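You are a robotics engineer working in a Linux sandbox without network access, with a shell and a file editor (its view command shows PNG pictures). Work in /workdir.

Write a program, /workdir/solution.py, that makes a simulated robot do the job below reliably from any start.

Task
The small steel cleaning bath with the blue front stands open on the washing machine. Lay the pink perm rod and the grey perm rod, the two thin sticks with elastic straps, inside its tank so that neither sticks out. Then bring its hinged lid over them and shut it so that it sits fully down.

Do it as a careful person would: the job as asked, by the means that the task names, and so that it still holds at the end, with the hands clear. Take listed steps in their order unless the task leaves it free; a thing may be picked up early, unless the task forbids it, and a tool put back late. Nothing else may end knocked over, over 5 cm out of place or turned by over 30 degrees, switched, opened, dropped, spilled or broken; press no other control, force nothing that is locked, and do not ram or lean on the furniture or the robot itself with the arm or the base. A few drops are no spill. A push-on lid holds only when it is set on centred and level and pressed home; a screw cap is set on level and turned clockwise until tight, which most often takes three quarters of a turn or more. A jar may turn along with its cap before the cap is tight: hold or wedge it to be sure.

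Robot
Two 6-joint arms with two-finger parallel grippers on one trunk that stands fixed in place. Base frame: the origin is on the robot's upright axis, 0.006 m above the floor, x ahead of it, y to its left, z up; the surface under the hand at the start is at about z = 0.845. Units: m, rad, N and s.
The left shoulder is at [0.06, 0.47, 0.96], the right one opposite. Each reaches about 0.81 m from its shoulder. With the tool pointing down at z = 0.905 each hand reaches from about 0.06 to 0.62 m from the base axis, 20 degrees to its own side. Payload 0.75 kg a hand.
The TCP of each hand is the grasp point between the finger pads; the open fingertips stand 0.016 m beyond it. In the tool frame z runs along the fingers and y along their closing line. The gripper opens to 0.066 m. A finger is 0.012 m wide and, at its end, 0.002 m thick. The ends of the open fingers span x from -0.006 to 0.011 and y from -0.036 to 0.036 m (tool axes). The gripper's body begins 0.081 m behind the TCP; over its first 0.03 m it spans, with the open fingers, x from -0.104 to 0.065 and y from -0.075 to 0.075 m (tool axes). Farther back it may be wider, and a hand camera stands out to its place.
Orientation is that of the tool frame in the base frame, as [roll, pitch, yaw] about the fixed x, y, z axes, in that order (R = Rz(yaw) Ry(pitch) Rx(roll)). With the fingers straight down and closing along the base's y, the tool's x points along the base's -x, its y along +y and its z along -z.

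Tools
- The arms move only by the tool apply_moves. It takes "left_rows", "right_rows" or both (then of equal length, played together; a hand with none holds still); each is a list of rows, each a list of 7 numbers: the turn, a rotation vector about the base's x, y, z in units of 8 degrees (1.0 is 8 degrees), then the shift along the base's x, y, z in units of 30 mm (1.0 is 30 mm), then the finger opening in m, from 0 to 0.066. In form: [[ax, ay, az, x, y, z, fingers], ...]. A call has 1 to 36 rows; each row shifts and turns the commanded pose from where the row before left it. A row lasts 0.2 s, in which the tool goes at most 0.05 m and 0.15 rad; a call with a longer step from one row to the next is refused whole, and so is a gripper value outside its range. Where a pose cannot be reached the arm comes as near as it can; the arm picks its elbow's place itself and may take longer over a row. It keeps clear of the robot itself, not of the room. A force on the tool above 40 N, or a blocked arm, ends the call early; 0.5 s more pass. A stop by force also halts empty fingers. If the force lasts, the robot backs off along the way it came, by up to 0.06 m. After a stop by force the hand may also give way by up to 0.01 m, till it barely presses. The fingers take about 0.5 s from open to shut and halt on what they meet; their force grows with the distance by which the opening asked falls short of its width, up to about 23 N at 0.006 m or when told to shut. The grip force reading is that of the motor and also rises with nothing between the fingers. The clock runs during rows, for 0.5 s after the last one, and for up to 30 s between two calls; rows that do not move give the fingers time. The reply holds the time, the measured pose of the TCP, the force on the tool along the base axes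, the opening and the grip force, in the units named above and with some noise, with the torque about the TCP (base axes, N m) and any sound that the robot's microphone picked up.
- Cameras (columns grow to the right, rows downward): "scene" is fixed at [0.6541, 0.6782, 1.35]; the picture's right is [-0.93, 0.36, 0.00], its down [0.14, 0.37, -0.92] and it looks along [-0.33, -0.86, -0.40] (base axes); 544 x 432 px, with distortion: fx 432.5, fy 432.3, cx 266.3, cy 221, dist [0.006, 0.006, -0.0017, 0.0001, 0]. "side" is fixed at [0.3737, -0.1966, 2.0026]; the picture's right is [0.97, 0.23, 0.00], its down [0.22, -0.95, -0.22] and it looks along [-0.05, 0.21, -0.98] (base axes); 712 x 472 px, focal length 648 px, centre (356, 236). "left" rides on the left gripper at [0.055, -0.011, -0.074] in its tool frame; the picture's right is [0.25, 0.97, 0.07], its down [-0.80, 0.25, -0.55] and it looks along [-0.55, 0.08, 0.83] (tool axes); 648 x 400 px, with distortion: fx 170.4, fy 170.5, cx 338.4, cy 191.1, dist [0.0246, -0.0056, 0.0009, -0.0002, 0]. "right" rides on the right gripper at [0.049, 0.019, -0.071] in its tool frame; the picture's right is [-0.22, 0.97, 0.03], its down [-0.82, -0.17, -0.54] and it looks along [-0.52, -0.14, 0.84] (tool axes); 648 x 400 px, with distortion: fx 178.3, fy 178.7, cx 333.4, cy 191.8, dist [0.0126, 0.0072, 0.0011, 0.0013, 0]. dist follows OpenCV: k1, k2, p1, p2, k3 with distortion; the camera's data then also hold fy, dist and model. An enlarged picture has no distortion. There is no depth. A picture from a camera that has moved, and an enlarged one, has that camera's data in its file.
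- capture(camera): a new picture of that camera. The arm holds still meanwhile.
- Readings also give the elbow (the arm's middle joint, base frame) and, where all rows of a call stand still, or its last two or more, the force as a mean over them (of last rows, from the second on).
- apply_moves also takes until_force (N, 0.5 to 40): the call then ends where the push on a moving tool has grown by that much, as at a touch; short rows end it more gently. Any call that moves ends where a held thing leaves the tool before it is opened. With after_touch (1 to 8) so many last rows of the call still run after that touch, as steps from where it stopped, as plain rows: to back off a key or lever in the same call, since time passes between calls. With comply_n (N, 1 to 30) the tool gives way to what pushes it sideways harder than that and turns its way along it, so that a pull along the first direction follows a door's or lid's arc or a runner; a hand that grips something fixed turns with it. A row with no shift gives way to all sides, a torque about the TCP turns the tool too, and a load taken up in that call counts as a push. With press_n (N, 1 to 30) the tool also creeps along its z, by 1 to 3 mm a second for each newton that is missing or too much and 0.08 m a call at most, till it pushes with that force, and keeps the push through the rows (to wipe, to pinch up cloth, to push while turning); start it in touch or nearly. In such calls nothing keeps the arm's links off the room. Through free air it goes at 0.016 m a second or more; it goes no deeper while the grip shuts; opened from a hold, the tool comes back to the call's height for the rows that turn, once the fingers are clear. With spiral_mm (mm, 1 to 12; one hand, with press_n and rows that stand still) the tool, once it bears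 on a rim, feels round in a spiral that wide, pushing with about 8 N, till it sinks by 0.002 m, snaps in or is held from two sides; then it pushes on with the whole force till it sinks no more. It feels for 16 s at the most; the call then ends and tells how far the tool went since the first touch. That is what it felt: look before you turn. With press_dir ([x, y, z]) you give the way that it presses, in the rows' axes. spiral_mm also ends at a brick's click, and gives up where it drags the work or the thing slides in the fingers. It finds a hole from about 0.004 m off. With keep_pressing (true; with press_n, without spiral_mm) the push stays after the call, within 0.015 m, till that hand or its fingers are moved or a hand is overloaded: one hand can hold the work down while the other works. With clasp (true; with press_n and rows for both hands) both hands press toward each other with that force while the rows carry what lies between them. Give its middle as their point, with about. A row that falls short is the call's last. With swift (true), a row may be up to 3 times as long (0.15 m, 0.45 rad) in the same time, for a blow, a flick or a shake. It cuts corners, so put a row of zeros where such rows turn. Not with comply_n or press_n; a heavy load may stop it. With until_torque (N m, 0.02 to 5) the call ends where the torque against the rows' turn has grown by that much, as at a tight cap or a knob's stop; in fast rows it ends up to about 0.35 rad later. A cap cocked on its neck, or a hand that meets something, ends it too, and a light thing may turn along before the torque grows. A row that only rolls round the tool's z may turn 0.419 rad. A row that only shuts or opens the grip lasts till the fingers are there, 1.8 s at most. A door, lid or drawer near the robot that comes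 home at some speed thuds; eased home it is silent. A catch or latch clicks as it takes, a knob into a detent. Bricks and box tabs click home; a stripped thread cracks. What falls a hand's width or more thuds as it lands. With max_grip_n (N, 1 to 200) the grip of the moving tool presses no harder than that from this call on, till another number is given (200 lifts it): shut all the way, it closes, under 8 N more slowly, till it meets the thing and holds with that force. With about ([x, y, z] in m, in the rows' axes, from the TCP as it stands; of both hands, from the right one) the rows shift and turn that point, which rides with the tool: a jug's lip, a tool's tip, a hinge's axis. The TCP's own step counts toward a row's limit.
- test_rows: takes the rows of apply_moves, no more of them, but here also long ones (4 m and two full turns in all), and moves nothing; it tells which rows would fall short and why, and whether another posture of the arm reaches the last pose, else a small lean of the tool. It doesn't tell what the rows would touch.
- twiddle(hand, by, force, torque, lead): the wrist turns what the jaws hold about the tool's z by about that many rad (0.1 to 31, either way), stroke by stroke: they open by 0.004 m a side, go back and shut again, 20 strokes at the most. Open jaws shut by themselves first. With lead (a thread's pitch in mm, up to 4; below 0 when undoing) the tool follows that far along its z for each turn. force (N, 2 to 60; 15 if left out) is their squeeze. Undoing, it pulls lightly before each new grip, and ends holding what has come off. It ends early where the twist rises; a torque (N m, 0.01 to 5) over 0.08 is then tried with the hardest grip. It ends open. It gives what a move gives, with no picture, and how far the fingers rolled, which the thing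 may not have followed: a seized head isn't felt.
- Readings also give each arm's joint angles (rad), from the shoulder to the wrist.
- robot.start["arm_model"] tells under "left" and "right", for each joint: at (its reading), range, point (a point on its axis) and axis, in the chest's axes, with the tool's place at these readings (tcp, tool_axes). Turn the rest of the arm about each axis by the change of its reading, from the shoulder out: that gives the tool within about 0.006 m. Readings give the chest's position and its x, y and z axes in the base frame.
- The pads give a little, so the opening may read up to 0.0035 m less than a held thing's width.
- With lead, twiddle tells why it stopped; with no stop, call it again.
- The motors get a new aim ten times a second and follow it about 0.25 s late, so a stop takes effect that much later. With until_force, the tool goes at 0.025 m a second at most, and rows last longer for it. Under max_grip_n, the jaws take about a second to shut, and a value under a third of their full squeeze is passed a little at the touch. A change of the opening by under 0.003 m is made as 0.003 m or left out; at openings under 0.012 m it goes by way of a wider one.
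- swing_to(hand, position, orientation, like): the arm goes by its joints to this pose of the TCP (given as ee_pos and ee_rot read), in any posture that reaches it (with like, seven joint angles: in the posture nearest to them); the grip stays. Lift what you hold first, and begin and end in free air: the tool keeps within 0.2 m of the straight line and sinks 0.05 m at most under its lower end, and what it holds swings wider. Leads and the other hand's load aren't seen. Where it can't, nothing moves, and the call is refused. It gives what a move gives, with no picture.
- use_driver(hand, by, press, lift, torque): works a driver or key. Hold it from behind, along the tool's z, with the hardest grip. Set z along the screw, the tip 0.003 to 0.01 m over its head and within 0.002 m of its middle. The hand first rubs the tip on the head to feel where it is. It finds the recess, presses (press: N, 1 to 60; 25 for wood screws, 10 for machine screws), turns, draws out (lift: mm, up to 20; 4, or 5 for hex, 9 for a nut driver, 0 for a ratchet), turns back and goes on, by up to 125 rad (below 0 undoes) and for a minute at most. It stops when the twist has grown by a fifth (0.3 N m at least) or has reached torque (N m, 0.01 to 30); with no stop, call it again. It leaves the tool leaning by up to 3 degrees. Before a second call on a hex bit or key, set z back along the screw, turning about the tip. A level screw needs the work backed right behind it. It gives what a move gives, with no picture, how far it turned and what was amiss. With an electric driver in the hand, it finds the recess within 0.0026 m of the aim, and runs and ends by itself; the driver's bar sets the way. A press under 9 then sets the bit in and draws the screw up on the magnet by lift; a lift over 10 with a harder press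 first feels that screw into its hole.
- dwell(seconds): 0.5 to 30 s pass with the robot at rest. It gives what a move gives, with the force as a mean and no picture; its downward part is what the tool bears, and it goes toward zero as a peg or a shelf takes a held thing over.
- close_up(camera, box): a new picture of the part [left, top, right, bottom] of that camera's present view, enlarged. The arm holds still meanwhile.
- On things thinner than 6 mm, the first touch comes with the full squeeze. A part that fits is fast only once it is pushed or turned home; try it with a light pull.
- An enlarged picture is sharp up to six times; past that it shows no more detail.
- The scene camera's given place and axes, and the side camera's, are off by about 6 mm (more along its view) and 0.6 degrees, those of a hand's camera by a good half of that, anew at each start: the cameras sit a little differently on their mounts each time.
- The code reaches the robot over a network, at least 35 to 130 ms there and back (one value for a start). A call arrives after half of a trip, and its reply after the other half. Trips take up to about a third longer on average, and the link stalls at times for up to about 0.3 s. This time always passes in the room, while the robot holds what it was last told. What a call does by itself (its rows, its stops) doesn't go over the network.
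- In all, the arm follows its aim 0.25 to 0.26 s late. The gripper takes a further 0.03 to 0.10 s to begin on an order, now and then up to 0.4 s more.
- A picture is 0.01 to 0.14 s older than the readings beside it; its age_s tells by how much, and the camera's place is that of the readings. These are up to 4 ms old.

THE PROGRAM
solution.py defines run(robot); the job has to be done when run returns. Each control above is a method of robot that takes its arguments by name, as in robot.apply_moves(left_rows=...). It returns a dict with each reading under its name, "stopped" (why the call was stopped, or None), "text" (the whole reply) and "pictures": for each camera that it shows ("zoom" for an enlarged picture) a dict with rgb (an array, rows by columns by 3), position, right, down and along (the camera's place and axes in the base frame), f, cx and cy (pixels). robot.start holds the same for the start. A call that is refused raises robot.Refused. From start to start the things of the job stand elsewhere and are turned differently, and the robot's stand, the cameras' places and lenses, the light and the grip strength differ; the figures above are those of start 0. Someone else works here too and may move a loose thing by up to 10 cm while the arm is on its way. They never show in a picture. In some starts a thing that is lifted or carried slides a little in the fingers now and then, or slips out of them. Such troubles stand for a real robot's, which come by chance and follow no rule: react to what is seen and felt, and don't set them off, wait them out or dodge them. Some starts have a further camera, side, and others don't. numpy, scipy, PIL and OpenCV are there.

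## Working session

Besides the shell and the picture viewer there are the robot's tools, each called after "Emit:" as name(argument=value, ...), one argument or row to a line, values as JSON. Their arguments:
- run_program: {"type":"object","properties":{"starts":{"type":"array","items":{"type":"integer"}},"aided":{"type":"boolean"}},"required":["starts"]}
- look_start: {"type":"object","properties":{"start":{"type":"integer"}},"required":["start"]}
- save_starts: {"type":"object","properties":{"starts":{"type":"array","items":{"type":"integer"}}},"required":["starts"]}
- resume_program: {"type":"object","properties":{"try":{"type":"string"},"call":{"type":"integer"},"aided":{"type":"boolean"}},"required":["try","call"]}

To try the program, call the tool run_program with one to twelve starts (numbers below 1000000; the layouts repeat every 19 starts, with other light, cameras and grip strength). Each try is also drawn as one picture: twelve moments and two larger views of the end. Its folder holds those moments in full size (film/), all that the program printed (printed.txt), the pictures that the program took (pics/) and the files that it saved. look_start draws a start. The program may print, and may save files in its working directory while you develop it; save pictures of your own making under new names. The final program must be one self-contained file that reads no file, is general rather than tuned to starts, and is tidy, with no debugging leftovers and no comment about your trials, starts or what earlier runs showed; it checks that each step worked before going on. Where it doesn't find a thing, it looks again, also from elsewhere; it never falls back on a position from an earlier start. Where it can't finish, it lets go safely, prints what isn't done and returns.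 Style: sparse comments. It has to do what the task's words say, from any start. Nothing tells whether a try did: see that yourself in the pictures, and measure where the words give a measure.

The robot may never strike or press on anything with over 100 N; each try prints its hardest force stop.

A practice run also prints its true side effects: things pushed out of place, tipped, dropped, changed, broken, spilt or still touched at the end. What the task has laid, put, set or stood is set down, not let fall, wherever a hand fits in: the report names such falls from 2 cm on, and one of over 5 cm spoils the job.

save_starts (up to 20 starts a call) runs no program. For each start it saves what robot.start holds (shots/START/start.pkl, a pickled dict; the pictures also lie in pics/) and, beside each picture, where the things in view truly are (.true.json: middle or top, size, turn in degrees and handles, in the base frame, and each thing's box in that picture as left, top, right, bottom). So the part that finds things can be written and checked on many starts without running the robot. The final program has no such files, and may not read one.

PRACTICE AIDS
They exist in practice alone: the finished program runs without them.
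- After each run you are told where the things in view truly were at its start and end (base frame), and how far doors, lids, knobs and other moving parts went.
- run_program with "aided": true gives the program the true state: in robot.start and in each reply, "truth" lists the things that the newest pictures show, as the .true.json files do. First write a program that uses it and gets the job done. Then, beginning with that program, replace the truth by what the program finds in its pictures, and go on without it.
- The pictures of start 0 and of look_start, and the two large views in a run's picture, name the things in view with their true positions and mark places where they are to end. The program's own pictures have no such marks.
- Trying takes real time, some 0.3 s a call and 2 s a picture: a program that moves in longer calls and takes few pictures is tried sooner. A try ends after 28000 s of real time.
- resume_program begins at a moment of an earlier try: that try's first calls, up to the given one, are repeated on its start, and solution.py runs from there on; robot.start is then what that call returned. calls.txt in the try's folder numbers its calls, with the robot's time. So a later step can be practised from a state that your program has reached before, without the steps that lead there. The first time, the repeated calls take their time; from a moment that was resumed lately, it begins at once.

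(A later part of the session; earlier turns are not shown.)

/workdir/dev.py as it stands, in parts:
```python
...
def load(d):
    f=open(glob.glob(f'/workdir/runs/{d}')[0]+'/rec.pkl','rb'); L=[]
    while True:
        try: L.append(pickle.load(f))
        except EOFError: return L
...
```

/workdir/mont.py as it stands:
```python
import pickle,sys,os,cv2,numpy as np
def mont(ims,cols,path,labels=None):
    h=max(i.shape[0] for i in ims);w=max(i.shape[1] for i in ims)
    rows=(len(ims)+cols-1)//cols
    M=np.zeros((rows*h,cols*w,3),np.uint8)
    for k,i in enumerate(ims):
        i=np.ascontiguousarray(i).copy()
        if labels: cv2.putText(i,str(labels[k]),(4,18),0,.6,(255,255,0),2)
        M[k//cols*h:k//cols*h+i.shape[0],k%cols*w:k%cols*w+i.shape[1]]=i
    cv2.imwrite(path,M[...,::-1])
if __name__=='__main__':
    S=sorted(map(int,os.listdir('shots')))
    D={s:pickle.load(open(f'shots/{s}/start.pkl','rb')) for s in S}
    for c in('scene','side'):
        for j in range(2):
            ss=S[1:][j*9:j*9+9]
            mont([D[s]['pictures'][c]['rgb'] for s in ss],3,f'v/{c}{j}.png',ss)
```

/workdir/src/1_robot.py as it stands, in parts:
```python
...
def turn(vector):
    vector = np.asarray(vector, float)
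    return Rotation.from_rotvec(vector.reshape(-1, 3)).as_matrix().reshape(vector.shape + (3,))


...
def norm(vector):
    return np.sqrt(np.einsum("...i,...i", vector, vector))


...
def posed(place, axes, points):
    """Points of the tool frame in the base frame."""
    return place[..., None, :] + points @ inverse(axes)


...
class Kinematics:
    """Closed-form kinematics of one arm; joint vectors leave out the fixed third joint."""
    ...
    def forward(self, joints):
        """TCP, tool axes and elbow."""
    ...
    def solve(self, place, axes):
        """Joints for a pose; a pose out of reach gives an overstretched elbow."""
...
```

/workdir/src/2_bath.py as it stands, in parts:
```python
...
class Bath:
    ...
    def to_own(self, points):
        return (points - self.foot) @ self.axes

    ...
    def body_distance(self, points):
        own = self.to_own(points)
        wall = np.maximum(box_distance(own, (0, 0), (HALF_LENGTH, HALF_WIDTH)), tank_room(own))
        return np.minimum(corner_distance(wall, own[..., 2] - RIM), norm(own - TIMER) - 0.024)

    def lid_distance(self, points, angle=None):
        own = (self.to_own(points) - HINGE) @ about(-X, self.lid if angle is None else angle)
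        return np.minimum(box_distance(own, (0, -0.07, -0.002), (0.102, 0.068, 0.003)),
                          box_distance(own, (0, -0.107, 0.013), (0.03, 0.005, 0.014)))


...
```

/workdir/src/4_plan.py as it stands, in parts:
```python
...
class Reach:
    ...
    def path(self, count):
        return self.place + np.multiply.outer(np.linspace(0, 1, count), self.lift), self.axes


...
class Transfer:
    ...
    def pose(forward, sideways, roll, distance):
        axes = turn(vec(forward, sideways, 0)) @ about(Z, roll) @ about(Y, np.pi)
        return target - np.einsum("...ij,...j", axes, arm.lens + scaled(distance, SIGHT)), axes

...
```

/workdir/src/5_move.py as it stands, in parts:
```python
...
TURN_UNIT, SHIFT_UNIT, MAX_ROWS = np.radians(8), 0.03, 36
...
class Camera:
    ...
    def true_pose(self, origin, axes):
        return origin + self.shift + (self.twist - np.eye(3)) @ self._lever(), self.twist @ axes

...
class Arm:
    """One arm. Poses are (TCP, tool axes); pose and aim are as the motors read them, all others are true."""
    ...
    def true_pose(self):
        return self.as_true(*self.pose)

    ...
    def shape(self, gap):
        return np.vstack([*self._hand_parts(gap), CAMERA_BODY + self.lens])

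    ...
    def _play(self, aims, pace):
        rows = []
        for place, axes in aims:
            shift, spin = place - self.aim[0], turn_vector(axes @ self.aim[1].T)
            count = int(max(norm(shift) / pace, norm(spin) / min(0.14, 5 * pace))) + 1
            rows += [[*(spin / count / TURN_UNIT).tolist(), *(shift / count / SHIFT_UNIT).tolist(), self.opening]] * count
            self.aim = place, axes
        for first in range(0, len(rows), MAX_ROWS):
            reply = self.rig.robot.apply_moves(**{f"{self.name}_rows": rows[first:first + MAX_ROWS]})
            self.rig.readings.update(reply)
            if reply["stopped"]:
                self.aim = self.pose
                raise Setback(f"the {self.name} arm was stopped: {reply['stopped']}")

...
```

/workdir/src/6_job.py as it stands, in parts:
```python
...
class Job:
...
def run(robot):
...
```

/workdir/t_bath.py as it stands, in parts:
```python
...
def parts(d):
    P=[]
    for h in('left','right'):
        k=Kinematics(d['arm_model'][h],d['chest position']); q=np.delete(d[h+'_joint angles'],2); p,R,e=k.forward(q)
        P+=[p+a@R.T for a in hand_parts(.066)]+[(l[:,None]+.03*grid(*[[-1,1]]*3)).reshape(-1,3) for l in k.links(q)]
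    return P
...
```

View /workdir/start0/pics/000_scene.png

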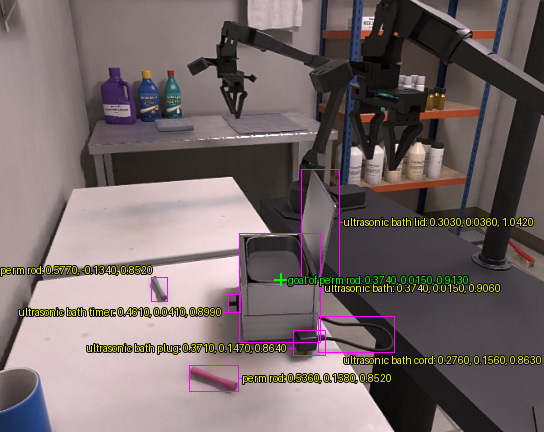

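```bash
cd /workdir && cat runs/010_start3/log.txt | head -60; cat runs/010_start4/log.txt; cat t_plan.py summ.py
```

```text
  4  13s bath <bath [0.524 0.019 0.853] 14.2 lid 93.8> ((0.7256 3.503) (0.6604 2.695))
  4  13s mugs ()
  6  24s register left 0.655 2.523 [ 5.3 -2.4 -2. ] [11.4 -5.3 -1.9]
  6  24s mugs ()
  9  37s register right 0.7593 3.426 [ 0.7  2.9 -0.3] [  7.6 -22.3   6.2]
  9  38s mugs ()
 11  46s mugs ()
 12  49s spot side <pink [0.44  0.145 0.861] 170 h37.3 m0.87>
 14  57s register left 0.7039 0.6838 [-0.3  1.2 -2.1] [-9.7 -5.8 -1.4]
 14  57s mugs ()
 15  59s spot left <pink [0.44  0.147 0.861] 171 h37.8 m0.89>
 15  59s cord 1024 0.01342
 17  69s register left 0.6024 1.93 [-1.2 -1.7  1.6] [ 5.4  7.2 12.3]
 17  69s mugs ()
 18  72s spot left <pink [0.441 0.148 0.861] 169 h38.1 m0.91>
 18  72s cord 889 0.08028
 18  72s rod <pink [0.44  0.146 0.861] 171 h37.8 m0.88>
 18  76s plan left 0.1686 4.161 <off 0 pitch 30> True 0.005434
 20  90s spot left <pink [0.439 0.153 0.861] 172 h42.1 m0.82>
 20  90s hover off [-0.3  7.4  0. ] 1.079 lean 0 fix [ 1.4 -7.9 -9.8]
 23  94s spot left <pink [0.44  0.145 0.861] 172 h38.9 m0.82>
 23  94s hover off [ 0.772 -0.266  0.   ] 0.4488 lean 0 fix [-0.6  0.1 -1.8]
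 24  95s watch 0.6808 2.685
 34 106s touch 0.003015
 35 108s gap 0.0112
 41 126s register left 0.74 1.055 [0.387 0.207 0.347] [-1.1  4.7  2.1]
 42 128s watch 0.63 2.342
 48 171s register left 0.3366 0.8877 [-1.484  0.11   0.117] [ -0.3 -13.5  -2.8]
 48 171s SETBACK the left hand does not see the bath where it should be
 53 179s watch 0.09689 2.278
 58 218s SETBACK the bath is not to be seen
 59 227s watch 0.09586 2.695
 61 240s bath <bath [0.536 0.043 0.843] 178.4 lid 89.7> ((0.5389 2.549) (0.4916 3.544))
 61 240s mugs ()
 63 248s follow <bath [0.536 0.044 0.843] 178.5 lid 88.0>
 63 251s plan left 0 1.29 <off 0 pitch 30> True 0.01535
 65 265s register left 0.1378 0.964 [ 0.  -1.7  0.5] [18.5 -1.1  0.8]
 66 266s watch 0.2038 2.51
 68 282s register left 0.3146 1.338 [-1.6  2.1 -0.5] [-18.8 -18.8  -9.1]
 68 282s SETBACK the left hand does not see the bath where it should be
 73 290s watch 0.248 2.256
 75 298s follow <bath [0.535 0.044 0.843] 178.2 lid 0.0>
 75 304s plan left 0 18.07 <off 0 pitch 30> True -0.001631
 78 328s register left 0.6112 0.5063 [ 0.147  0.402 -0.756] [ -0.6  -1.1 -14.2]
 79 329s watch 0.4655 1.41
 82 350s register left 0.6743 0.5214 [-0.14   0.193 -0.705] [  2.9  -1.3 -13. ]
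 85 360s drop left 0.05462 [-13.    1.3  54.6] gap 0.0109
 85 360s SETBACK the rod does not get down to its place
 90 371s watch 0.4224 1.846
 92 379s follow <bath [0.534 0.044 0.843] 178.4 lid 5.0>
106 417s drop left -0.004288 [ 0.9  0.2 -4.3] gap 0.0109
114 434s mugs ()
115 440s spot side <grey [ 0.575 -0.289  0.851] 42 h37.6 m0.90>
117 449s register right 0.4366 1.625 [-0.559  0.419  0.949] [-7.7  6.6 -1.4]
118 451s spot right <grey [ 0.573 -0.283  0.851] 43 h38.7 m0.75>
118 451s cord 2 0.147
118 451s rod <grey [ 0.575 -0.288  0.851] 42 h37.6 m0.83>
118 464s plan right 0.00658 17.59 <off -0 pitch 16> False 0.02544
120 488s spot right <grey [ 0.564 -0.283  0.851] 43 h41.3 m0.80>
120 488s hover off [-10.9   4.9   0. ] 1.415 lean 0 fix [ 9.3 -4.7 -8.1]
  4  13s bath <bath [0.538 0.048 0.845] -120.5 lid 101.2> ((0.6912 2.218) (0.7185 2.605))
  4  13s mugs ([0.768 0.172 0.845])
  6  24s register left 0.7172 3.175 [ 2.9 -2.3  1.4] [-4.4  7.  -4.3]
  6  24s mugs ([0.768 0.172 0.845])
  9  37s register right 0.7451 2.608 [ 2.8  0.8 -0.3] [-5.7  7.8 -2. ]
  9  38s mugs ([0.768 0.172 0.845])
 11  46s mugs ([0.768 0.172 0.845])
 12  49s spot side <pink [ 0.507 -0.108  0.852] 23 h38.1 m0.94>
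 14  58s register right 0.7467 1.526 [ 0.139  0.229 -0.665] [ 1.9 -0.3 -2.3]
 14  58s mugs ([0.768 0.172 0.845])
 15  61s spot right <pink [ 0.505 -0.106  0.852] 23 h37.6 m0.90>
 15  61s cord 2076 0.01799
 17  71s register right 0.6607 2.413 [-2.4  0.3 -1.7] [ 6.1 12.4  3.7]
 17  71s mugs ([0.768 0.172 0.845])
 18  74s spot right <pink [ 0.502 -0.106  0.852] 21 h38.7 m0.89>
 18  74s cord 953 0.02473
 20  83s register right 0.665 1.658 [ 1.5 -1.2  1.6] [ -5.8 -15.9   3.8]
 20  83s mugs ([0.768 0.172 0.845])
 21  85s spot right <pink [ 0.505 -0.109  0.852] 23 h38.1 m0.90>
 21  85s cord 1133 0.02473
 21  85s rod <pink [ 0.506 -0.107  0.852] 23 h38.1 m0.92>
 21  91s plan right 0.1645 4.034 <off -9 pitch 30> True 0.004721
 24 107s spot right <pink [ 0.497 -0.116  0.852] 24 h38.9 m0.80>
 24 107s hover off [-9.9 -9.3  0. ] 1.074 lean 0 fix [ 9.7  9.3 -1.8]
 27 112s spot right <pink [ 0.506 -0.107  0.852] 24 h38.6 m0.84>
 27 112s hover off [-0.25   0.202  0.   ] -0.04043 lean 0 fix [ 0.26  -0.123 -1.117]
 28 113s watch 0.7451 2.605
 39 125s touch 0.001648
 40 127s gap 0.0116
 40 127s slide [-0.01  0.    0.  ]
 50 149s register right 0.7948 1.241 [-0.1  1.8 -0.1] [2.3 1.1 1. ]
 51 150s watch 0.699 1.997
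 53 158s register right 0.8081 1.132 [0.511 0.385 0.117] [ 1.4 -2.2  1.2]
 64 183s drop left 0.004108 [1.4 1.6 4.1] gap 0.0112
 71 196s register right 0.8242 1.295 [ 0.414 -0.602  1.363] [ 3.5  4.3 -1.8]
 71 197s in tank <pink [0.55  0.034 0.937] 36 h37.7 m0.87> [0.547 0.034 0.937]
 74 211s mugs ([0.768 0.172 0.845])
 75 216s spot side <grey [0.413 0.299 0.852] 151 h36.4 m0.68>
 77 225s register left 0.6925 1.806 [0.934 1.36  0.483] [-2.3  5.3 -4.2]
 77 225s mugs ([0.768 0.172 0.845])
 78 227s spot left <grey [0.409 0.3   0.852] 153 h37.7 m0.85>
 78 228s cord 4883 0.06524
 80 236s register left 0.6671 2.377 [-5.2 -2.5 -2. ] [ -0.8 -12.8   5.5]
 80 237s mugs ([0.768 0.18  0.845])
 81 239s spot left <grey [0.406 0.301 0.852] 153 h38.3 m0.92>
 81 239s cord 4546 0.09393
 83 249s register left 0.7391 3.505 [3.5 6.9 2. ] [-10.8   9.9  -9.7]
 83 250s mugs ([0.768 0.172 0.845])
 84 252s spot left <grey [0.406 0.302 0.852] 153 h38.5 m0.72>
 84 253s cord 1244 0.07029
 84 253s rod <grey [0.412 0.299 0.852] 153 h37.7 m0.77>
 84 257s plan left 0.3711 4.211 <off -5 pitch -12> True 0.009833
 87 272s spot left <grey [0.372 0.303 0.852] 155 h33.2 m0.65>
 87 272s hover off [-39.7   3.6   0. ] 1.351 lean 14 fix [34.5 -4.5 12.4]
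 90 277s spot left <grey [0.41  0.303 0.852] 154 h35.4 m0.80>
 90 277s hover off [-1.3  3.3  0. ] -0.5931 lean 14 fix [-3.6 -3.7  6.6]
 91 280s watch 0.6006 2.603
 91 282s SETBACK the bath is not where it was
 97 298s watch 0.598 2.603
 99 309s bath <bath [0.534 0.042 0.846] -122.7 lid 99.1> ((0.6153 2.385) (0.7361 2.55))
 99 310s mugs ([0.768 0.188 0.846])
101 316s follow <bath [0.534 0.042 0.846] -122.7 lid 99.1>
102 317s mugs ([0.768 0.172 0.846])
103 322s spot side <grey [0.413 0.298 0.854] 151 h36.3 m0.72>
105 331s register left 0.6878 1.679 [ 1.8 -4.1 -2.2] [-11.9  11.6 -15.7]
105 331s mugs ([0.768 0.172 0.846])
106 334s spot left <grey [0.414 0.298 0.854] 151 h38.2 m0.89>
106 334s cord 2576 0.07666
108 343s register left 0.656 2.325 [-5.7 -2.  -1.9] [-10.4  -3.1   8.4]
108 343s mugs ([0.768 0.172 0.846])
109 345s spot left <grey [0.408 0.3   0.854] 151 h38.4 m0.91>
109 345s cord 2689 0.06795
111 357s register left 0.7253 3.249 [4.5 5.7 2.1] [  0.9  11.1 -14.2]
111 357s mugs ([0.768 0.172 0.846])
112 360s spot left <grey [0.412 0.3   0.854] 151 h38.9 m0.77>
112 360s cord 1279 0.1005
112 360s rod <grey [0.414 0.298 0.854] 151 h38.2 m0.80>
112 364s plan left 0.00658 2.575 <off -10 pitch -12> True 0.01087
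115 383s spot left <grey [0.388 0.31  0.854] 153 h34.8 m0.82>
115 383s hover off [-25.7  11.9   0. ] 1.432 lean 0 fix [ 21.7 -11.4   8.7]
118 389s spot left <grey [0.414 0.299 0.854] 152 h36.1 m0.80>
118 389s hover off [0.744 1.36  0.   ] -1.057 lean 0 fix [-4.3 -0.6  5.2]
119 391s watch 0.741 2.55
128 405s touch 0.009956
129 408s gap 0.0112
135 428s register left 0.7826 1.781 [-0.4 -1.8 -2.1] [-2.1 -0.6  3. ]
136 430s watch 0.6974 2.252
138 439s register left 0.7825 1.671 [-1.387 -0.715  0.481] [-2.5  0.5 -3.4]
150 465s drop left 0.0003055 [-0.206  0.216  0.305] gap 0.0112
157 480s register left 0.7515 1.525 [ 1.7 -3.   0.2] [-2.9 -6.7  1. ]
157 481s in tank <grey [0.557 0.048 0.938] 47 h39.6 m0.61> [0.567 0.053 0.938]
158 483s register left 0.7625 1.65 [ 0.127 -1.003  0.877] [-3.6 -1.3 -0.7]
158 483s in tank <pink [0.54  0.002 0.938] 38 h37.9 m0.86> [0.547 0.034 0.938]
158 485s stroke right 0.3703
161 505s register right 0.7835 2.673 [-0.6  0.  -3. ] [-13.8  -4.7  -0. ]
165 518s watch 0.5245 2.555
165 521s SETBACK the bath is not where it was
172 542s watch 0.5356 2.555
174 554s bath <bath [0.528 0.047 0.847] -120.6 lid 100.6> ((0.5852 2.327) (0.7405 2.388))
174 554s mugs ([0.768 0.172 0.847])
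176 561s follow <bath [0.528 0.047 0.847] -120.6 lid 99.0>
176 563s stroke right 0.4942
178 574s register right 0.7812 2.629 [-0.1 -0.3  1.6] [-3.8  1.2  1.3]
181 585s watch 0.7381 2.553
195 616s watch 0.6037 2.434
197 624s follow <bath [0.528 0.047 0.847] -120.4 lid 52.3>
197 626s stroke right 0.479
199 637s register right 0.7473 2.543 [-0.548 -0.153  0.049] [10.7 -6.1  0.6]
203 656s watch 0.708 2.092
217 693s lid left 0.0003384
224 711s watch 0.5054 2.734
226 719s follow <bath [0.528 0.047 0.847] -120.5 lid 0.8>
226 719s end
from dev import *
d=pickle.load(open(f'shots/0/start.pkl','rb'))
class A:
    def __init__(s,h): s.name=h; s.model=Kinematics(d['arm_model'][h],d['chest position']); s.lens=np.array([.052,.01,-.072]); s.camera=s; s.gap=.01
    def joints_for(s,p,R): return s.model.solve(p,R)
    def corrected(s,p,R): return p,R
    def shape(s,gap):
        f=FINGER+Y*gap/2; return np.vstack([f,f*[1,-1,1],CAMERA_BODY+s.lens,*PALM])
ARMS=[A('left'),A('right')]
def scene(s):
    T=truth(s); B=tb(T); G=grid(np.arange(.15,.8,.01),np.arange(-.4,.4,.01),[B.z+ROD_HEIGHT])
    w=[t for t in T if t['name']=='washer program dial']
    off=((G-w[0]['pivot'])@w[0]['axis']<0) if w else G[:,0]<.3
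    return T,B,Scene(B,[],cloud(G[off|(B.body_distance(G+.1*Z)<.0)|(tank_room(B.to_own(G))>0)]),cloud(),cloud())
def one(s):
    T,B,sc=scene(s); out=f'{s} bath {B.x:.2f} {B.y:.2f} {np.degrees(B.yaw):.0f}'; t=time.time()
    for r in sorted([t for t in T if t['name']=='perm rod'],key=lambda t:t['centre'][1]):
        rod=Rod('p',np.array(r['centre']),np.radians(r['yaw'])); out+='\n  '
        for P in plan_transfer(ARMS,sc,rod,True):
            room=sc.distance(posed(*P.drop.path(4),P.arm.shape(RELEASE_GAP))).min()
            out+=f' | {P.arm.name[0]} {P.cost:.1f} o{P.grip.offset*1e3:.0f} p{np.degrees(P.grip.pitch):.0f} room{room*1e3:.0f}'+('' if P.into_tank else f' relay {P.drop.place[:2].round(2)}')
    return out+f' {time.time()-t:.0f}s'
def lid(s):
    T,B,sc=scene(s); out=f'{s} bath {B.x:.2f} {B.y:.2f} {np.degrees(B.yaw):.0f}'; t=time.time()
    out+=' 1st: '+' '.join(f'{a.name[0]}{int(g>0)} {plan_stroke(a,sc,g,.9)[0]:.1f}' for a in ARMS for g in(0,.066))
    sc.bath=replace(B,lid=.9)
    out+=' 2nd: '+' '.join(f'{a.name[0]} {plan_stroke(a,sc,0,0)[0]:.1f}' for a in ARMS)
    return out+f' {time.time()-t:.0f}s'
if __name__=='__main__':
    from multiprocessing import Pool
    print(len(ARMS[0].shape(0)))
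    for o in Pool(2).imap(globals()[sys.argv[1]],sys.argv[2:] or [s for s in range(19) if s!=17]): print(o)
import pickle,json,glob,sys,os
import numpy as np
np.set_printoptions(precision=3,suppress=True)
def truth(s):
    T={}
    for f in glob.glob(f'shots/{s}/pics/*.true.json'):
        for t in json.load(open(f))['things']:
            T[(t['name'],tuple(t['centre']))]=t
    return list(T.values())
if __name__=='__main__':
  for s in (sys.argv[1:] or sorted(map(int,os.listdir('shots')))):
    d=pickle.load(open(f'shots/{s}/start.pkl','rb'))
    print('==',s,'L',d['left_ee_pos'],'R',d['right_ee_pos'])
    for c in ('scene','side'):
        if c in d['pictures']:
            p=d['pictures'][c];print('  ',c,p['position'],p['along'],p['f'],p['rgb'].shape)
    for t in sorted(truth(s),key=lambda t:t['name']):
        if 'dial' in t['name'] or 'dryer' in t['name'] or 'cord' in t['name'] or 'timer' in t['name']: continue
        print('     ',{k:v for k,v in t.items() if k not in('box','moves','shut_open')})
```

```bash
cd /workdir && mkdir -p exp/src_010 && cp src/*.py exp/src_010/ && cat > exp/replay.py <<'E'
import sys; sys.path.insert(0,'/workdir')
from dev import *
import dev
L=load(sys.argv[1]); stop=int(sys.argv[2])
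class Done(BaseException): pass
class R:
    Refused=ValueError
    def __init__(s): s.start=L[0][2]; s.n=0
    def __getattr__(s,name):
        def f(**k):
            s.n+=1
            if s.n>=min(stop,len(L)): raise Done
            assert L[s.n][0]==name,(s.n,name)
            return L[s.n][2]
        return f
r=R(); J=[]
oi=Job.__init__
def ini(s,rb): oi(s,rb); J.append(s)
Job.__init__=ini
op=Arm._play
def play(a,aims,pace):
    op(a,aims,pace); j=J[0]
    if j.scene:
        P=posed(*a.true_pose,a.shape(a.gap)); b=j.bath; db,dl=b.body_distance(P),b.lid_distance(P)
        if min(db.min(),dl.min())<.04: print(r.n,a.name[0],sys._getframe(2).f_code.co_name,'own',np.round(b.to_own(a.true_pose[0])*1e3),'lead',np.round((a.aim[0]-a.pose[0])@b.axes*1e3),'dq',np.round(np.degrees(a.model.solve(*a.aim)-a.model.solve(*a.pose)),1),'body %.0f'%(db.min()*1e3),np.round(a.shape(a.gap)[db.argmin()]*1e3),'lid %.0f'%(dl.min()*1e3),np.round(a.shape(a.gap)[dl.argmin()]*1e3),flush=True)
Arm._play=play
np.set_printoptions(formatter={'float':lambda x:'%g'%x})
try: run(r)
except Done: pass
E
export OMP_NUM_THREADS=1 OPENBLAS_NUM_THREADS=1; (python exp/replay.py 010_start3 49 > o3.txt &) ; python exp/replay.py 010_start4 162; cat o3.txt
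```

```text
23 r travel own [160 46 64] lead [-4 -1 2] dq [0.3 -0.2 0.5 -1.1 -1.6 0.8] body 22 [31 -59 -48] lid 39 [62 -4 -65]
25 r settle own [160 44 46] lead [-3 -1 21] dq [0.3 -2.7 1.2 -1.6 -2 1.4] body 21 [31 -59 -48] lid 36 [62 -4 -65]
26 r settle own [160 44 66] lead [-3 -0 21] dq [0.2 -2.4 0.9 -1 -1.9 1.1] body 24 [31 -59 -48] lid 41 [62 -4 -65]
29 r pick_up own [160 44 65] lead [-3 -0 21] dq [0.1 -2.4 0.7 -0.4 -1.7 0.5] body 32 [31 -44 -48] lid 41 [62 -4 -65]
30 r lower own [156 46 66] lead [-3 1 1] dq [0.1 -0.1 0.4 -0.8 -1.6 0.8] body 30 [31 -44 -48] lid 39 [62 -4 -65]
31 r lower own [157 47 45] lead [-4 0 5] dq [0.1 -0.4 0.1 -0.7 -1.2 0.7] body 29 [21 -76 -75] lid 36 [62 -4 -65]
32 r lower own [155 48 33] lead [-6 2 6] dq [0.1 -0.3 -0 -1 -1.7 1.2] body 26 [21 -76 -75] lid 35 [62 -4 -65]
33 r lower own [152 49 29] lead [-6 2 6] dq [-0 -0.2 0 -1 -1.8 1] body 23 [21 -76 -75] lid 34 [62 -4 -65]
34 r lower own [150 50 25] lead [-5 3 5] dq [-0.1 -0.2 -0 -0.9 -1.7 0.6] body 22 [21 -76 -75] lid 35 [62 -4 -65]
35 r lower own [150 51 22] lead [-5 3 4] dq [-0.2 -0.1 -0 -0.7 -1.7 0.6] body 22 [21 -76 -75] lid 36 [63 -4 -79]
36 r lower own [150 51 19] lead [-5 4 4] dq [-0.2 0 -0.2 -0.9 -1.5 0.7] body 22 [21 -76 -75] lid 36 [63 -4 -79]
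37 r lower own [149 52 17] lead [-5 4 1] dq [-0.1 0.4 -0.4 -1.3 -1.3 1.2] body 21 [21 -76 -75] lid 37 [63 -4 -79]
38 r lower own [148 53 17] lead [-3 3 -3] dq [-0.2 0.6 0 -0.8 -1.6 0.6] body 19 [21 -76 -75] lid 35 [63 -4 -79]
39 r pick_up own [148 53 17] lead [-3 3 0] dq [-0.2 0.2 0 -0.6 -1.4 0.4] body 19 [21 -76 -75] lid 35 [63 -4 -79]
40 r pick_up own [149 57 17] lead [-4 -1 0] dq [0.2 0.2 0 -0.5 -1.4 0.6] body 20 [21 -76 -75] lid 36 [63 -4 -79]
41 r rise own [149 57 17] lead [-4 -2 1] dq [0.3 -0.1 0.3 -0.5 -1.3 0.7] body 20 [21 -76 -75] lid 36 [63 -4 -79]
42 r rise own [149 57 17] lead [-2 -5 3] dq [0.5 -0.5 0.7 -0.1 -0.9 0.7] body 20 [21 -76 -75] lid 36 [63 -4 -79]
43 r rise own [152 52 17] lead [-2 -5 5] dq [0.6 -0.8 0.6 -0.2 -0.6 0.7] body 23 [21 -76 -75] lid 39 [63 -4 -79]
44 r rise own [154 45 17] lead [-2 -2 9] dq [0.3 -1.3 0.7 -0.5 -0.8 0.6] body 24 [21 -76 -75] lid 41 [63 -4 -79]
45 r rise own [157 40 18] lead [-3 1 18] dq [-0 -2 0.4 -0.4 -0.8 0.1] body 27 [21 -76 -75] lid 44 [63 -4 -79]
46 r rise own [162 38 33] lead [-6 4 26] dq [-0.2 -2.4 0 -1.1 -1.4 1] body 31 [21 -76 -75] lid 42 [62 -4 -65]
47 r rise own [163 40 61] lead [-6 3 24] dq [-0 -2.1 -0.3 -0.8 -1.2 0.7] body 37 [21 -76 -75] lid 45 [62 -4 -65]
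52 r travel own [38 -1 174] lead [-1 -0 2] dq [-0.1 -0.8 1.7 -0.7 -2.6 0.7] body 54 [-19 -23 -20] lid 35 [21 76 -75]
54 r lower own [34 1 157] lead [-2 0 2] dq [0.1 -0.4 1.2 -1.8 -2.2 1.9] body 40 [-19 -23 -20] lid 29 [21 76 -75]
55 r lower own [29 4 134] lead [-3 1 7] dq [-0 -0.4 0.3 -1.2 -1.8 1.2] body 21 [-26 -29 -39] lid 22 [21 76 -75]
56 r lower own [19 8 118] lead [-4 2 7] dq [-0.2 -0.4 0.7 -1.2 -2.6 1.2] body 9 [-29 -32 -48] lid 16 [21 76 -75]
57 r lower own [15 10 109] lead [-4 3 7] dq [-0.2 -0.3 0.4 -1.4 -2.2 1.4] body 7 [-29 32 -48] lid 11 [21 76 -75]
58 r lower own [14 10 108] lead [-4 4 3] dq [-0.2 0.1 0.2 -1.8 -1.9 2] body 8 [-29 32 -48] lid 11 [21 76 -75]
59 r lower own [13 11 105] lead [-3 4 3] dq [-0.2 0.1 -0 -1.7 -1.3 1.8] body 8 [-25 -32 -62] lid 9 [21 76 -75]
60 r lower own [12 12 98] lead [-3 4 5] dq [-0.2 -0.1 -0.1 -1.6 -1.1 1.5] body 5 [-25 32 -62] lid 7 [21 76 -75]
61 r lower own [11 13 96] lead [-3 4 4] dq [-0.3 0.1 -0 -1.3 -1.6 1.2] body 5 [-25 32 -62] lid 6 [21 76 -75]
62 r lower own [10 14 97] lead [-4 4 -0] dq [-0.3 0.5 -0.1 -1.3 -1.8 1.2] body 6 [-25 32 -62] lid 6 [21 76 -75]
63 r lower own [8 14 97] lead [-3 4 -4] dq [-0.3 0.7 0.2 -1.3 -1.8 1.3] body 7 [-25 32 -62] lid 5 [21 76 -75]
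64 r lay_down own [7 14 97] lead [-2 4 -0] dq [-0.3 0.1 0.3 -1 -1.5 0.9] body 8 [-21 -57 -75] lid 5 [21 76 -75]
65 r lay_down own [7 14 96] lead [-2 4 0] dq [-0.2 0.1 0.4 -1.7 -1.5 1.3] body 5 [-25 -36 -62] lid 5 [21 76 -75]
66 r rise own [9 14 96] lead [1 2 13] dq [-0 -1.4 0.8 -1.5 -0.8 1] body 5 [-25 -36 -62] lid 5 [21 76 -75]
67 r rise own [19 10 103] lead [-0 1 34] dq [0.1 -3.3 1.4 -2.2 -1.9 2] body 2 [-29 36 -48] lid 10 [21 76 -75]
68 r rise own [25 5 151] lead [2 -0 31] dq [0 -3.1 1.2 -1.1 -1.8 1.3] body 34 [-22 -30 -29] lid 25 [21 76 -75]
69 r rise own [35 -3 179] lead [4 1 29] dq [-0 -3.1 1.4 -1.4 -1.7 1.3] body 56 [-14 -22 -8] lid 37 [21 76 -75]
70 r lay_down own [35 -3 179] lead [4 1 29] dq [-0 -3.1 1.5 -1.4 -1.9 1.4] body 47 [-4 -35 16] lid 33 [10 35 16]
Setback: the bath is not where it was
140 l lower own [-36 2 138] lead [1 6 1] dq [0.4 0.3 -0.1 -1.4 -1.8 0.9] body 32 [-19 -23 -20] lid 45 [10 8 16]
141 l lower own [-35 7 119] lead [2 6 2] dq [0.3 0.3 -0.5 -1.1 -1.5 1.1] body 22 [-26 -29 -39] lid 39 [21 76 -75]
142 l lower own [-34 10 118] lead [1 6 -5] dq [0.3 1.2 -0.9 -1 -1.2 1] body 23 [-26 -29 -39] lid 37 [21 76 -75]
143 l lower own [-34 13 113] lead [2 4 -7] dq [0.4 0.9 -0.2 -1.2 -1.2 0.9] body 20 [31 -32 -48] lid 33 [21 76 -75]
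144 l lower own [-35 13 111] lead [3 3 -10] dq [0.5 1 0.2 -1.3 -1.3 0.8] body 19 [31 -32 -48] lid 33 [21 76 -75]
145 l lower own [-35 13 109] lead [4 1 -12] dq [0.7 1.1 0.3 -1.4 -1 0.5] body 17 [31 -32 -48] lid 32 [21 76 -75]
146 l lower own [-35 13 102] lead [6 2 -10] dq [0.8 0.9 0.3 -1.5 -1.2 0.3] body 12 [31 -32 -48] lid 31 [21 76 -75]
147 l lower own [-35 15 100] lead [7 2 -11] dq [0.9 1.1 0.2 -1.4 -1.5 0.8] body 13 [31 -32 -48] lid 28 [21 76 -75]
148 l lower own [-34 17 98] lead [8 2 -13] dq [0.9 1.3 -0 -1 -1 0.9] body 13 [21 -57 -75] lid 27 [21 76 -75]
149 l lower own [-34 16 96] lead [9 2 -13] dq [1 1.6 -0.5 -1.2 -0.6 1.1] body 11 [21 -57 -75] lid 27 [21 76 -75]
150 l lay_down own [-34 16 95] lead [8 2 -13] dq [1 1.5 -0.4 -1.3 -0.7 0.9] body 11 [21 -57 -75] lid 27 [21 76 -75]
151 l lay_down own [-33 16 95] lead [8 2 -13] dq [1 1.3 0 -1.2 -1.2 1.1] body 11 [-29 -36 -48] lid 26 [21 76 -75]
152 l rise own [-34 15 94] lead [8 -1 -0] dq [1 -0.2 0.5 -1 -0.4 0.8] body 10 [-29 -35 -48] lid 27 [21 76 -75]
153 l rise own [-33 4 95] lead [7 1 28] dq [0.8 -2.8 0.8 -0.7 -1.3 0.5] body 1 [-29 -36 -48] lid 33 [21 76 -75]
154 l rise own [-28 -5 146] lead [1 3 29] dq [0.3 -2.3 -0.1 -1.2 -1.6 0.9] body 31 [-14 -22 -8] lid 48 [10 12 16]
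156 l lay_down own [-34 -10 177] lead [-0 0 27] dq [0.4 -2.8 1.3 -1.4 -2.4 1.1] body 31 [-4 -35 16] lid 40 [10 35 16]
19 l travel own [-73 154 66] lead [4 -4 1] dq [-0.2 0.2 -0.1 -1 -1.4 0.8] body 32 [31 59 -48] lid 29 [21 76 -75]
21 l settle own [-70 150 54] lead [3 -2 12] dq [-0 -1.5 0.4 -1.5 -1 1.8] body 27 [31 59 -48] lid 24 [21 76 -75]
22 l settle own [-70 152 62] lead [2 -2 15] dq [0.2 -1.9 0.5 -1.9 -1 2] body 30 [31 59 -48] lid 25 [21 76 -75]
25 l pick_up own [-70 153 61] lead [2 -3 15] dq [0.1 -1.9 0.4 -1.3 -1.1 1.6] body 32 [21 76 -75] lid 26 [21 76 -75]
26 l lower own [-65 147 59] lead [2 -0 -1] dq [0 0.1 0.3 -1.4 -0.8 1.3] body 28 [21 76 -75] lid 22 [21 76 -75]
27 l lower own [-64 150 41] lead [2 -2 -1] dq [0.1 0.3 0 -1.5 -0.6 1.4] body 24 [21 76 -75] lid 26 [22 76 -88]
28 l lower own [-63 150 31] lead [3 -4 1] dq [0.1 0.3 -0.1 -1.7 -1.1 1.6] body 22 [21 76 -75] lid 27 [22 76 -88]
29 l lower own [-62 149 24] lead [4 -5 3] dq [0.1 0.1 -0.2 -2.1 -1.3 2.3] body 21 [21 76 -75] lid 28 [24 76 -100]
30 l lower own [-60 147 20] lead [4 -6 3] dq [0.1 0.2 -0.3 -2.2 -1.4 2.4] body 19 [21 76 -75] lid 27 [24 76 -100]
31 l lower own [-59 145 19] lead [4 -4 1] dq [-0 0.4 -0.3 -2 -1.2 2] body 17 [21 76 -75] lid 27 [24 76 -100]
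32 l lower own [-58 145 18] lead [4 -3 -3] dq [-0.1 0.8 -0.2 -2.2 -1.2 2.1] body 17 [21 76 -75] lid 26 [24 76 -100]
33 l lower own [-58 144 18] lead [4 -1 -7] dq [-0.1 1.2 -0.1 -2.4 -1.1 2.2] body 17 [21 76 -75] lid 26 [24 76 -100]
34 l pick_up own [-58 144 18] lead [4 -1 -4] dq [-0.1 0.9 -0.2 -2 -0.6 1.9] body 17 [21 76 -75] lid 26 [24 76 -100]
35 l pick_up own [-60 142 18] lead [6 1 -3] dq [-0.4 0.8 -0.2 -1.9 -0.3 1.7] body 16 [21 76 -75] lid 26 [24 76 -100]
36 l rise own [-60 143 18] lead [4 1 6] dq [-0.1 -0.7 0 -1.4 0.2 1.5] body 16 [21 76 -75] lid 26 [24 76 -100]
37 l rise own [-63 150 30] lead [2 -5 17] dq [0.4 -1.9 0 -1.7 -0.5 1.7] body 21 [21 76 -75] lid 27 [22 76 -88]
38 l rise own [-72 147 58] lead [4 -6 19] dq [0 -2 -0.1 -1.2 -1.2 1.1] body 29 [21 76 -75] lid 24 [21 76 -75]
39 l rise own [-75 148 82] lead [2 -5 20] dq [0.2 -2.1 -0.1 -1.2 -1.2 1.3] body 48 [21 76 -75] lid 26 [21 76 -75]
40 l lay_down own [-92 -2 191] lead [2 -3 8] dq [0.1 0.1 -1.2 -0.9 -0.2 0.5] body 55 [-4 -8 16] lid 18 [21 -76 -75]
43 l travel own [-69 -14 181] lead [25 7 -6] dq [-2.3 0.6 0.6 -1.1 -1.6 -0.3] body 50 [-4 -8 16] lid -2 [21 -76 -75]
44 l settle own [-52 -12 175] lead [33 13 -10] dq [-3 1 0.5 -1.4 -1.2 -0.6] body 50 [-4 8 16] lid 1 [-7 -76 -75]
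45 l settle own [-33 -1 167] lead [22 8 -6] dq [-1.9 0.9 -0.1 -1 -0.6 -0.6] body 52 [-4 8 16] lid 2 [24 -57 -100]
46 l settle own [-27 2 157] lead [5 0 8] dq [-0.2 -0.4 -0.3 -1 -0.4 -0.2] body 44 [-14 -18 -8] lid -0 [24 -57 -100]
47 l settle own [-40 -5 164] lead [0 -0 15] dq [0.2 -1.6 0.7 -1.1 -1 1] body 47 [-4 8 16] lid 5 [21 -76 -75]
Setback: the left hand does not see the bath where it should be
```

```bash
cd /workdir && cat > exp/lag2.py <<'E'
import sys; sys.path.insert(0,'/workdir')
from dev import *
D=[]
for ri,run in enumerate(sorted(os.listdir('runs'))):
    if not os.path.exists(f'runs/{run}/rec.pkl') or run<'007': continue
    L=load(run); st=L[0][2]
    for s in('left','right'):
        K=Kinematics(st['arm_model'][s],st['chest position'])
        pose=lambda o:(np.array(o[s+'_ee_pos']),Rotation.from_euler('xyz',o[s+'_ee_rot']).as_matrix())
        aim=pose(st); q=K.solve(*aim); qa=q
        for n,(name,k,o) in enumerate(L):
            if name!='apply_moves' or s+'_rows' not in k: continue
            R=np.array(k[s+'_rows']); hist=[]
            for r in R:
                aim=(aim[0]+r[3:6]*.03,turn(r[:3]*TURN_UNIT)@aim[1]); hist.append(K.solve(*aim))
            q2=K.solve(*pose(o)); qa2=K.solve(*aim)
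            if o['stopped']: aim=pose(o); qa2=q2
            else: D.append(dict(run=run,s=s,n=n,q0=q,q1=q2,a0=qa,a1=qa2,rows=len(R),hist=np.array(hist),r=norm((pose(o)[0]-K.shoulder)[:2]),w=norm((pose(o)[0]-K.hand*pose(o)[1][:,2]-K.shoulder)[:2]),z=pose(o)[0][2],qr=np.delete(o[s+'_joint angles'],2)))
            q,qa=q2,qa2
pickle.dump(D,open('exp/lag.pkl','wb')); print(len(D))
im=np.full((6*170,1200,3),255,'u1')
runs=sorted({(d['run'],d['s']) for d in D})
for j in range(6):
    for g in range(-4,5): cv2.line(im,(0,j*170+85-g*20),(1200,j*170+85-g*20),(220,220,220) if g else (0,0,0))
    for d in D:
        dq=np.degrees(d['q1']-d['q0'])[j]; ld=np.degrees(d['a1']-d['q1'])[j]
        if abs(dq)>.4 and d['rows']<12:
            c=(255,0,0) if dq>0 else (0,0,255)
            cv2.circle(im,(int((d['w']-.1)*900),int(j*170+85-ld*20)),2,c,-1)
            cv2.circle(im,(600+runs.index((d['run'],d['s']))*25+int(d['w']*25),int(j*170+85-ld*20)),2,c,-1)
cv2.imwrite('v/a.png',im[...,::-1])
print(np.degrees(np.abs([d['qr']-d['q1'] for d in D])).mean(0))
E
python exp/lag2.py
```

```text
1445
[0.038 0.043 0.062 0.057 0.068 0.067]
```

View /workdir/v/a.png

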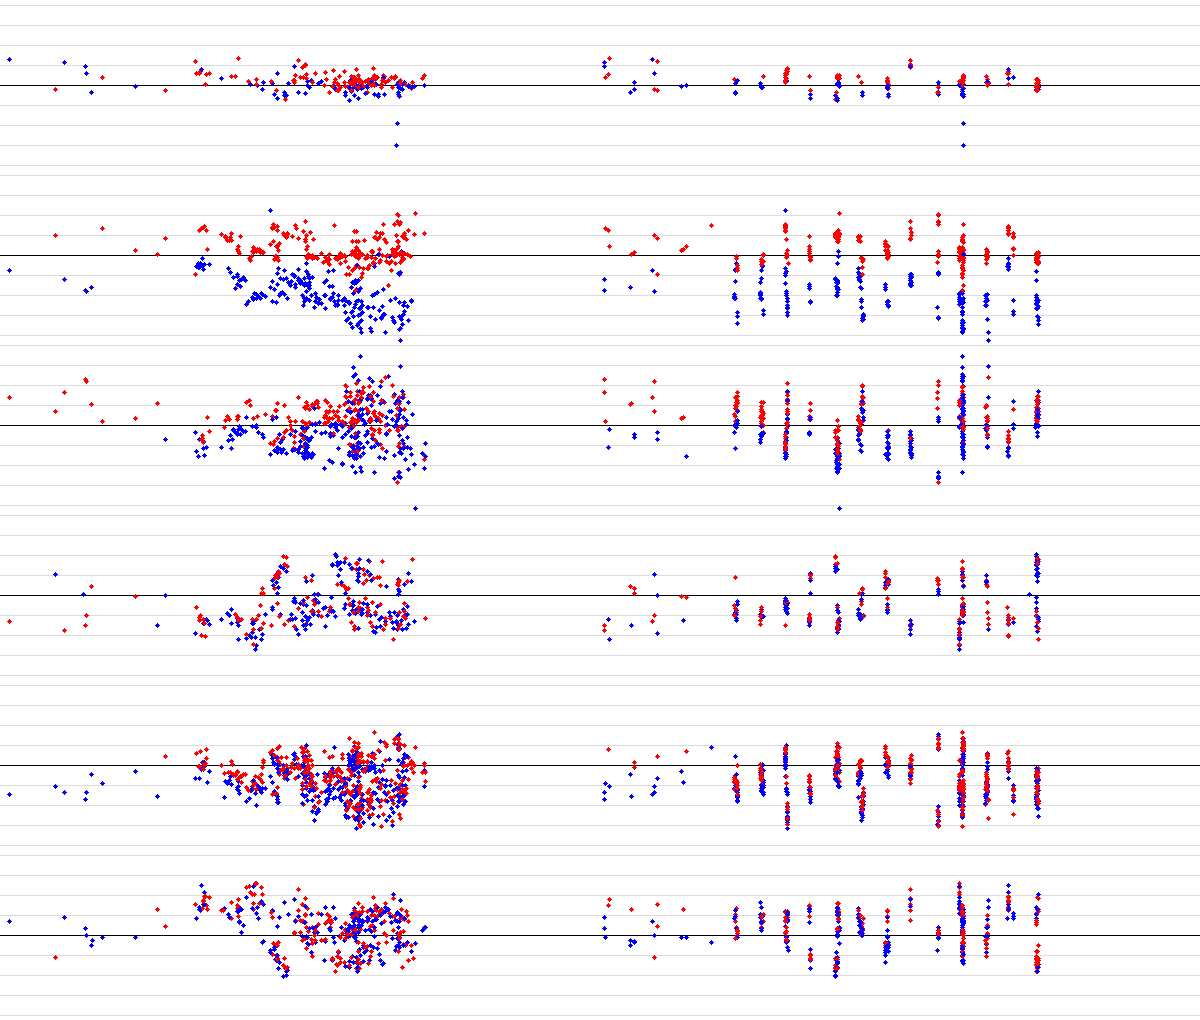

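```bash
cd /workdir && cat > exp/lag3.py <<'E'
import pickle,numpy as np
np.set_printoptions(precision=2,suppress=True,linewidth=200)
D=pickle.load(open('exp/lag.pkl','rb'))
for j in range(5):
  E=[]
  for key in sorted({(d['run'],d['s']) for d in D}):
    last=None
    for d in D:
        if (d['run'],d['s'])!=key: continue
        dq=np.degrees(d['q1']-d['q0'])[j]; ld=np.degrees(d['a1']-d['q1'])[j]
        if d['rows']>=12: last=None; continue
        if abs(dq)>.35:
            if last and last[0]*dq<0: E.append((d['w'],d['r'],(ld-last[1])*np.sign(dq),key))
            last=(dq,ld)
  A=np.array([e[:3] for e in E])
  print(j,len(A),[ (round(lo,2),np.percentile(A[(A[:,0]>lo)&(A[:,0]<=lo+.06),2],[15,50,85])) for lo in np.arange(.28,.58,.06) if ((A[:,0]>lo)&(A[:,0]<=lo+.06)).sum()>2])
  if j==1:
    for key in sorted({e[3] for e in E}): print('   ',key,' '.join(f'{e[0]:.2f}:{e[2]:.1f}' for e in sorted(E) if e[3]==key))
E
python exp/lag3.py
```

```text
0 40 [(np.float64(0.34), array([0.1 , 0.18, 0.39])), (np.float64(0.4), array([-0.24,  0.23,  0.37])), (np.float64(0.46), array([0.17, 0.33, 0.38])), (np.float64(0.52), array([0.27, 0.37, 0.71]))]
1 72 [(np.float64(0.28), array([1.59, 1.72, 1.88])), (np.float64(0.34), array([1.69, 2.11, 2.41])), (np.float64(0.4), array([1.86, 2.14, 2.44])), (np.float64(0.46), array([1.84, 2.43, 2.9 ])), (np.float64(0.52), array([1.28, 2.43, 3.02]))]
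    ('008_start1', 'right') 0.44:0.3 0.44:2.0 0.49:2.6
    ('008_start5', 'left') 0.47:2.0 0.52:0.5 0.52:2.8
    ('008_start5', 'right') 0.40:-0.8 0.43:2.5 0.44:1.6 0.46:1.9 0.50:3.3 0.50:2.5 0.52:2.2
    ('009_start14', 'left') 0.37:2.5 0.41:2.1
    ('009_start14', 'right') 0.42:2.2 0.49:2.4 0.50:2.6 0.53:2.5 0.55:0.6
    ('009_start16', 'left') 0.35:1.6 0.36:1.7 0.37:2.1 0.43:2.2 0.46:2.0 0.49:2.7 0.55:3.0 0.55:2.7
    ('009_start16', 'right') 0.41:2.0 0.50:2.2 0.56:2.3
    ('009_start8', 'left') 0.43:2.1 0.43:2.5 0.44:2.3 0.44:2.6 0.44:2.3 0.45:2.3
    ('009_start8', 'right') 0.54:3.1 0.54:2.4
    ('010_start3', 'left') 0.38:2.4 0.38:2.1 0.39:2.4 0.49:2.8 0.49:3.3 0.50:0.0 0.50:2.5 0.50:2.7 0.50:2.8 0.50:2.9 0.51:3.1 0.51:3.6 0.52:0.9 0.52:0.6 0.55:2.4
    ('010_start3', 'right') 0.44:2.4 0.44:2.3 0.47:2.1 0.48:2.1 0.48:2.2 0.52:1.8
    ('010_start4', 'left') 0.32:1.8 0.33:1.6 0.33:1.9 0.33:1.6 0.55:3.9
    ('010_start4', 'right') 0.46:2.1 0.46:2.5 0.46:0.9 0.48:2.0 0.48:2.4 0.54:1.5 0.56:1.9
2 80 [(np.float64(0.28), array([0.37, 0.56, 0.76])), (np.float64(0.34), array([0.53, 0.64, 0.81])), (np.float64(0.4), array([0.44, 0.7 , 1.  ])), (np.float64(0.46), array([0.39, 0.63, 0.9 ])), (np.float64(0.52), array([-0.31,  0.37,  0.99]))]
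3 88 [(np.float64(0.28), array([-0.36, -0.05,  0.21])), (np.float64(0.34), array([-0.21,  0.27,  0.52])), (np.float64(0.4), array([-0.49, -0.08,  0.28])), (np.float64(0.46), array([-0.13,  0.04,  0.43])), (np.float64(0.52), array([-0.16,  0.07,  0.19]))]
4 84 [(np.float64(0.28), array([0.17, 0.35, 0.54])), (np.float64(0.34), array([-0.35,  0.37,  1.19])), (np.float64(0.4), array([-0.  ,  0.35,  0.63])), (np.float64(0.46), array([0.08, 0.32, 0.57])), (np.float64(0.52), array([-0.14,  0.08,  0.53]))]
```

```bash
cd /workdir && cat > exp/lag4.py <<'E'
import sys; sys.path.insert(0,'/workdir')
from dev import *
D=pickle.load(open('exp/lag.pkl','rb'))
st=load('010_start4')[0][2]
KK={s:Kinematics(st['arm_model'][s],st['chest position']) for s in('left','right')}
def drag(K,q,s,c):
    r=K.upper*np.sin(q[1]+K.kink)+K.fore*np.sin(q[1]+q[2])
    return np.array([.0025*s[0],c*r*(s[1]-1)/2,.0045*s[2],0,0,0])*(c>0)
for c in(0,.065,.08,.09):
 for mode in(.5,.8,1,'mean'):
  E=[]
  for key in sorted({(d['run'],d['s']) for d in D}):
    K=KK[key[1]]; s=np.zeros(6); B=[np.zeros(3)]
    for d in D:
        if (d['run'],d['s'])!=key: continue
        if d['rows']>=12:
            last=d['a0']
            for h in d['hist']: s=np.clip(s+(h-last)/np.array([.003,.02,.005,1,1,1]),-1,1); last=h
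        else: s=np.clip(s+(d['q1']-d['q0'])/.003,-1,1)
        b=K.forward(d['a1'])[0]-K.forward(d['q1']+drag(K,d['q1'],s,c))[0]
        if d['rows']>=20 and d['z']<1.1: E.append(norm(b-(np.median(B,0) if mode=='mean' else mode*B[-1])))
        B.append(b)
  print(c,mode,len(E),np.percentile(E,[50,80,95])*1e3)
E
python exp/lag4.py
```

```text
0 0.5 183 [ 5.079  7.67  11.364]
0 0.8 183 [ 5.133  9.167 18.171]
0 1 183 [ 5.477 10.366 24.373]
0 mean 183 [3.946 6.217 9.422]
0.065 0.5 183 [3.43  4.789 6.54 ]
0.065 0.8 183 [3.079 4.929 7.135]
0.065 1 183 [3.207 5.309 7.683]
0.065 mean 183 [2.934 4.031 5.307]
0.08 0.5 183 [3.347 4.572 6.449]
0.08 0.8 183 [2.993 4.441 6.412]
0.08 1 183 [3.048 4.565 6.852]
0.08 mean 183 [2.891 3.917 5.291]
0.09 0.5 183 [3.33  4.662 6.453]
0.09 0.8 183 [3.039 4.351 6.147]
0.09 1 183 [3.128 4.703 6.601]
0.09 mean 183 [2.931 4.091 5.232]
```

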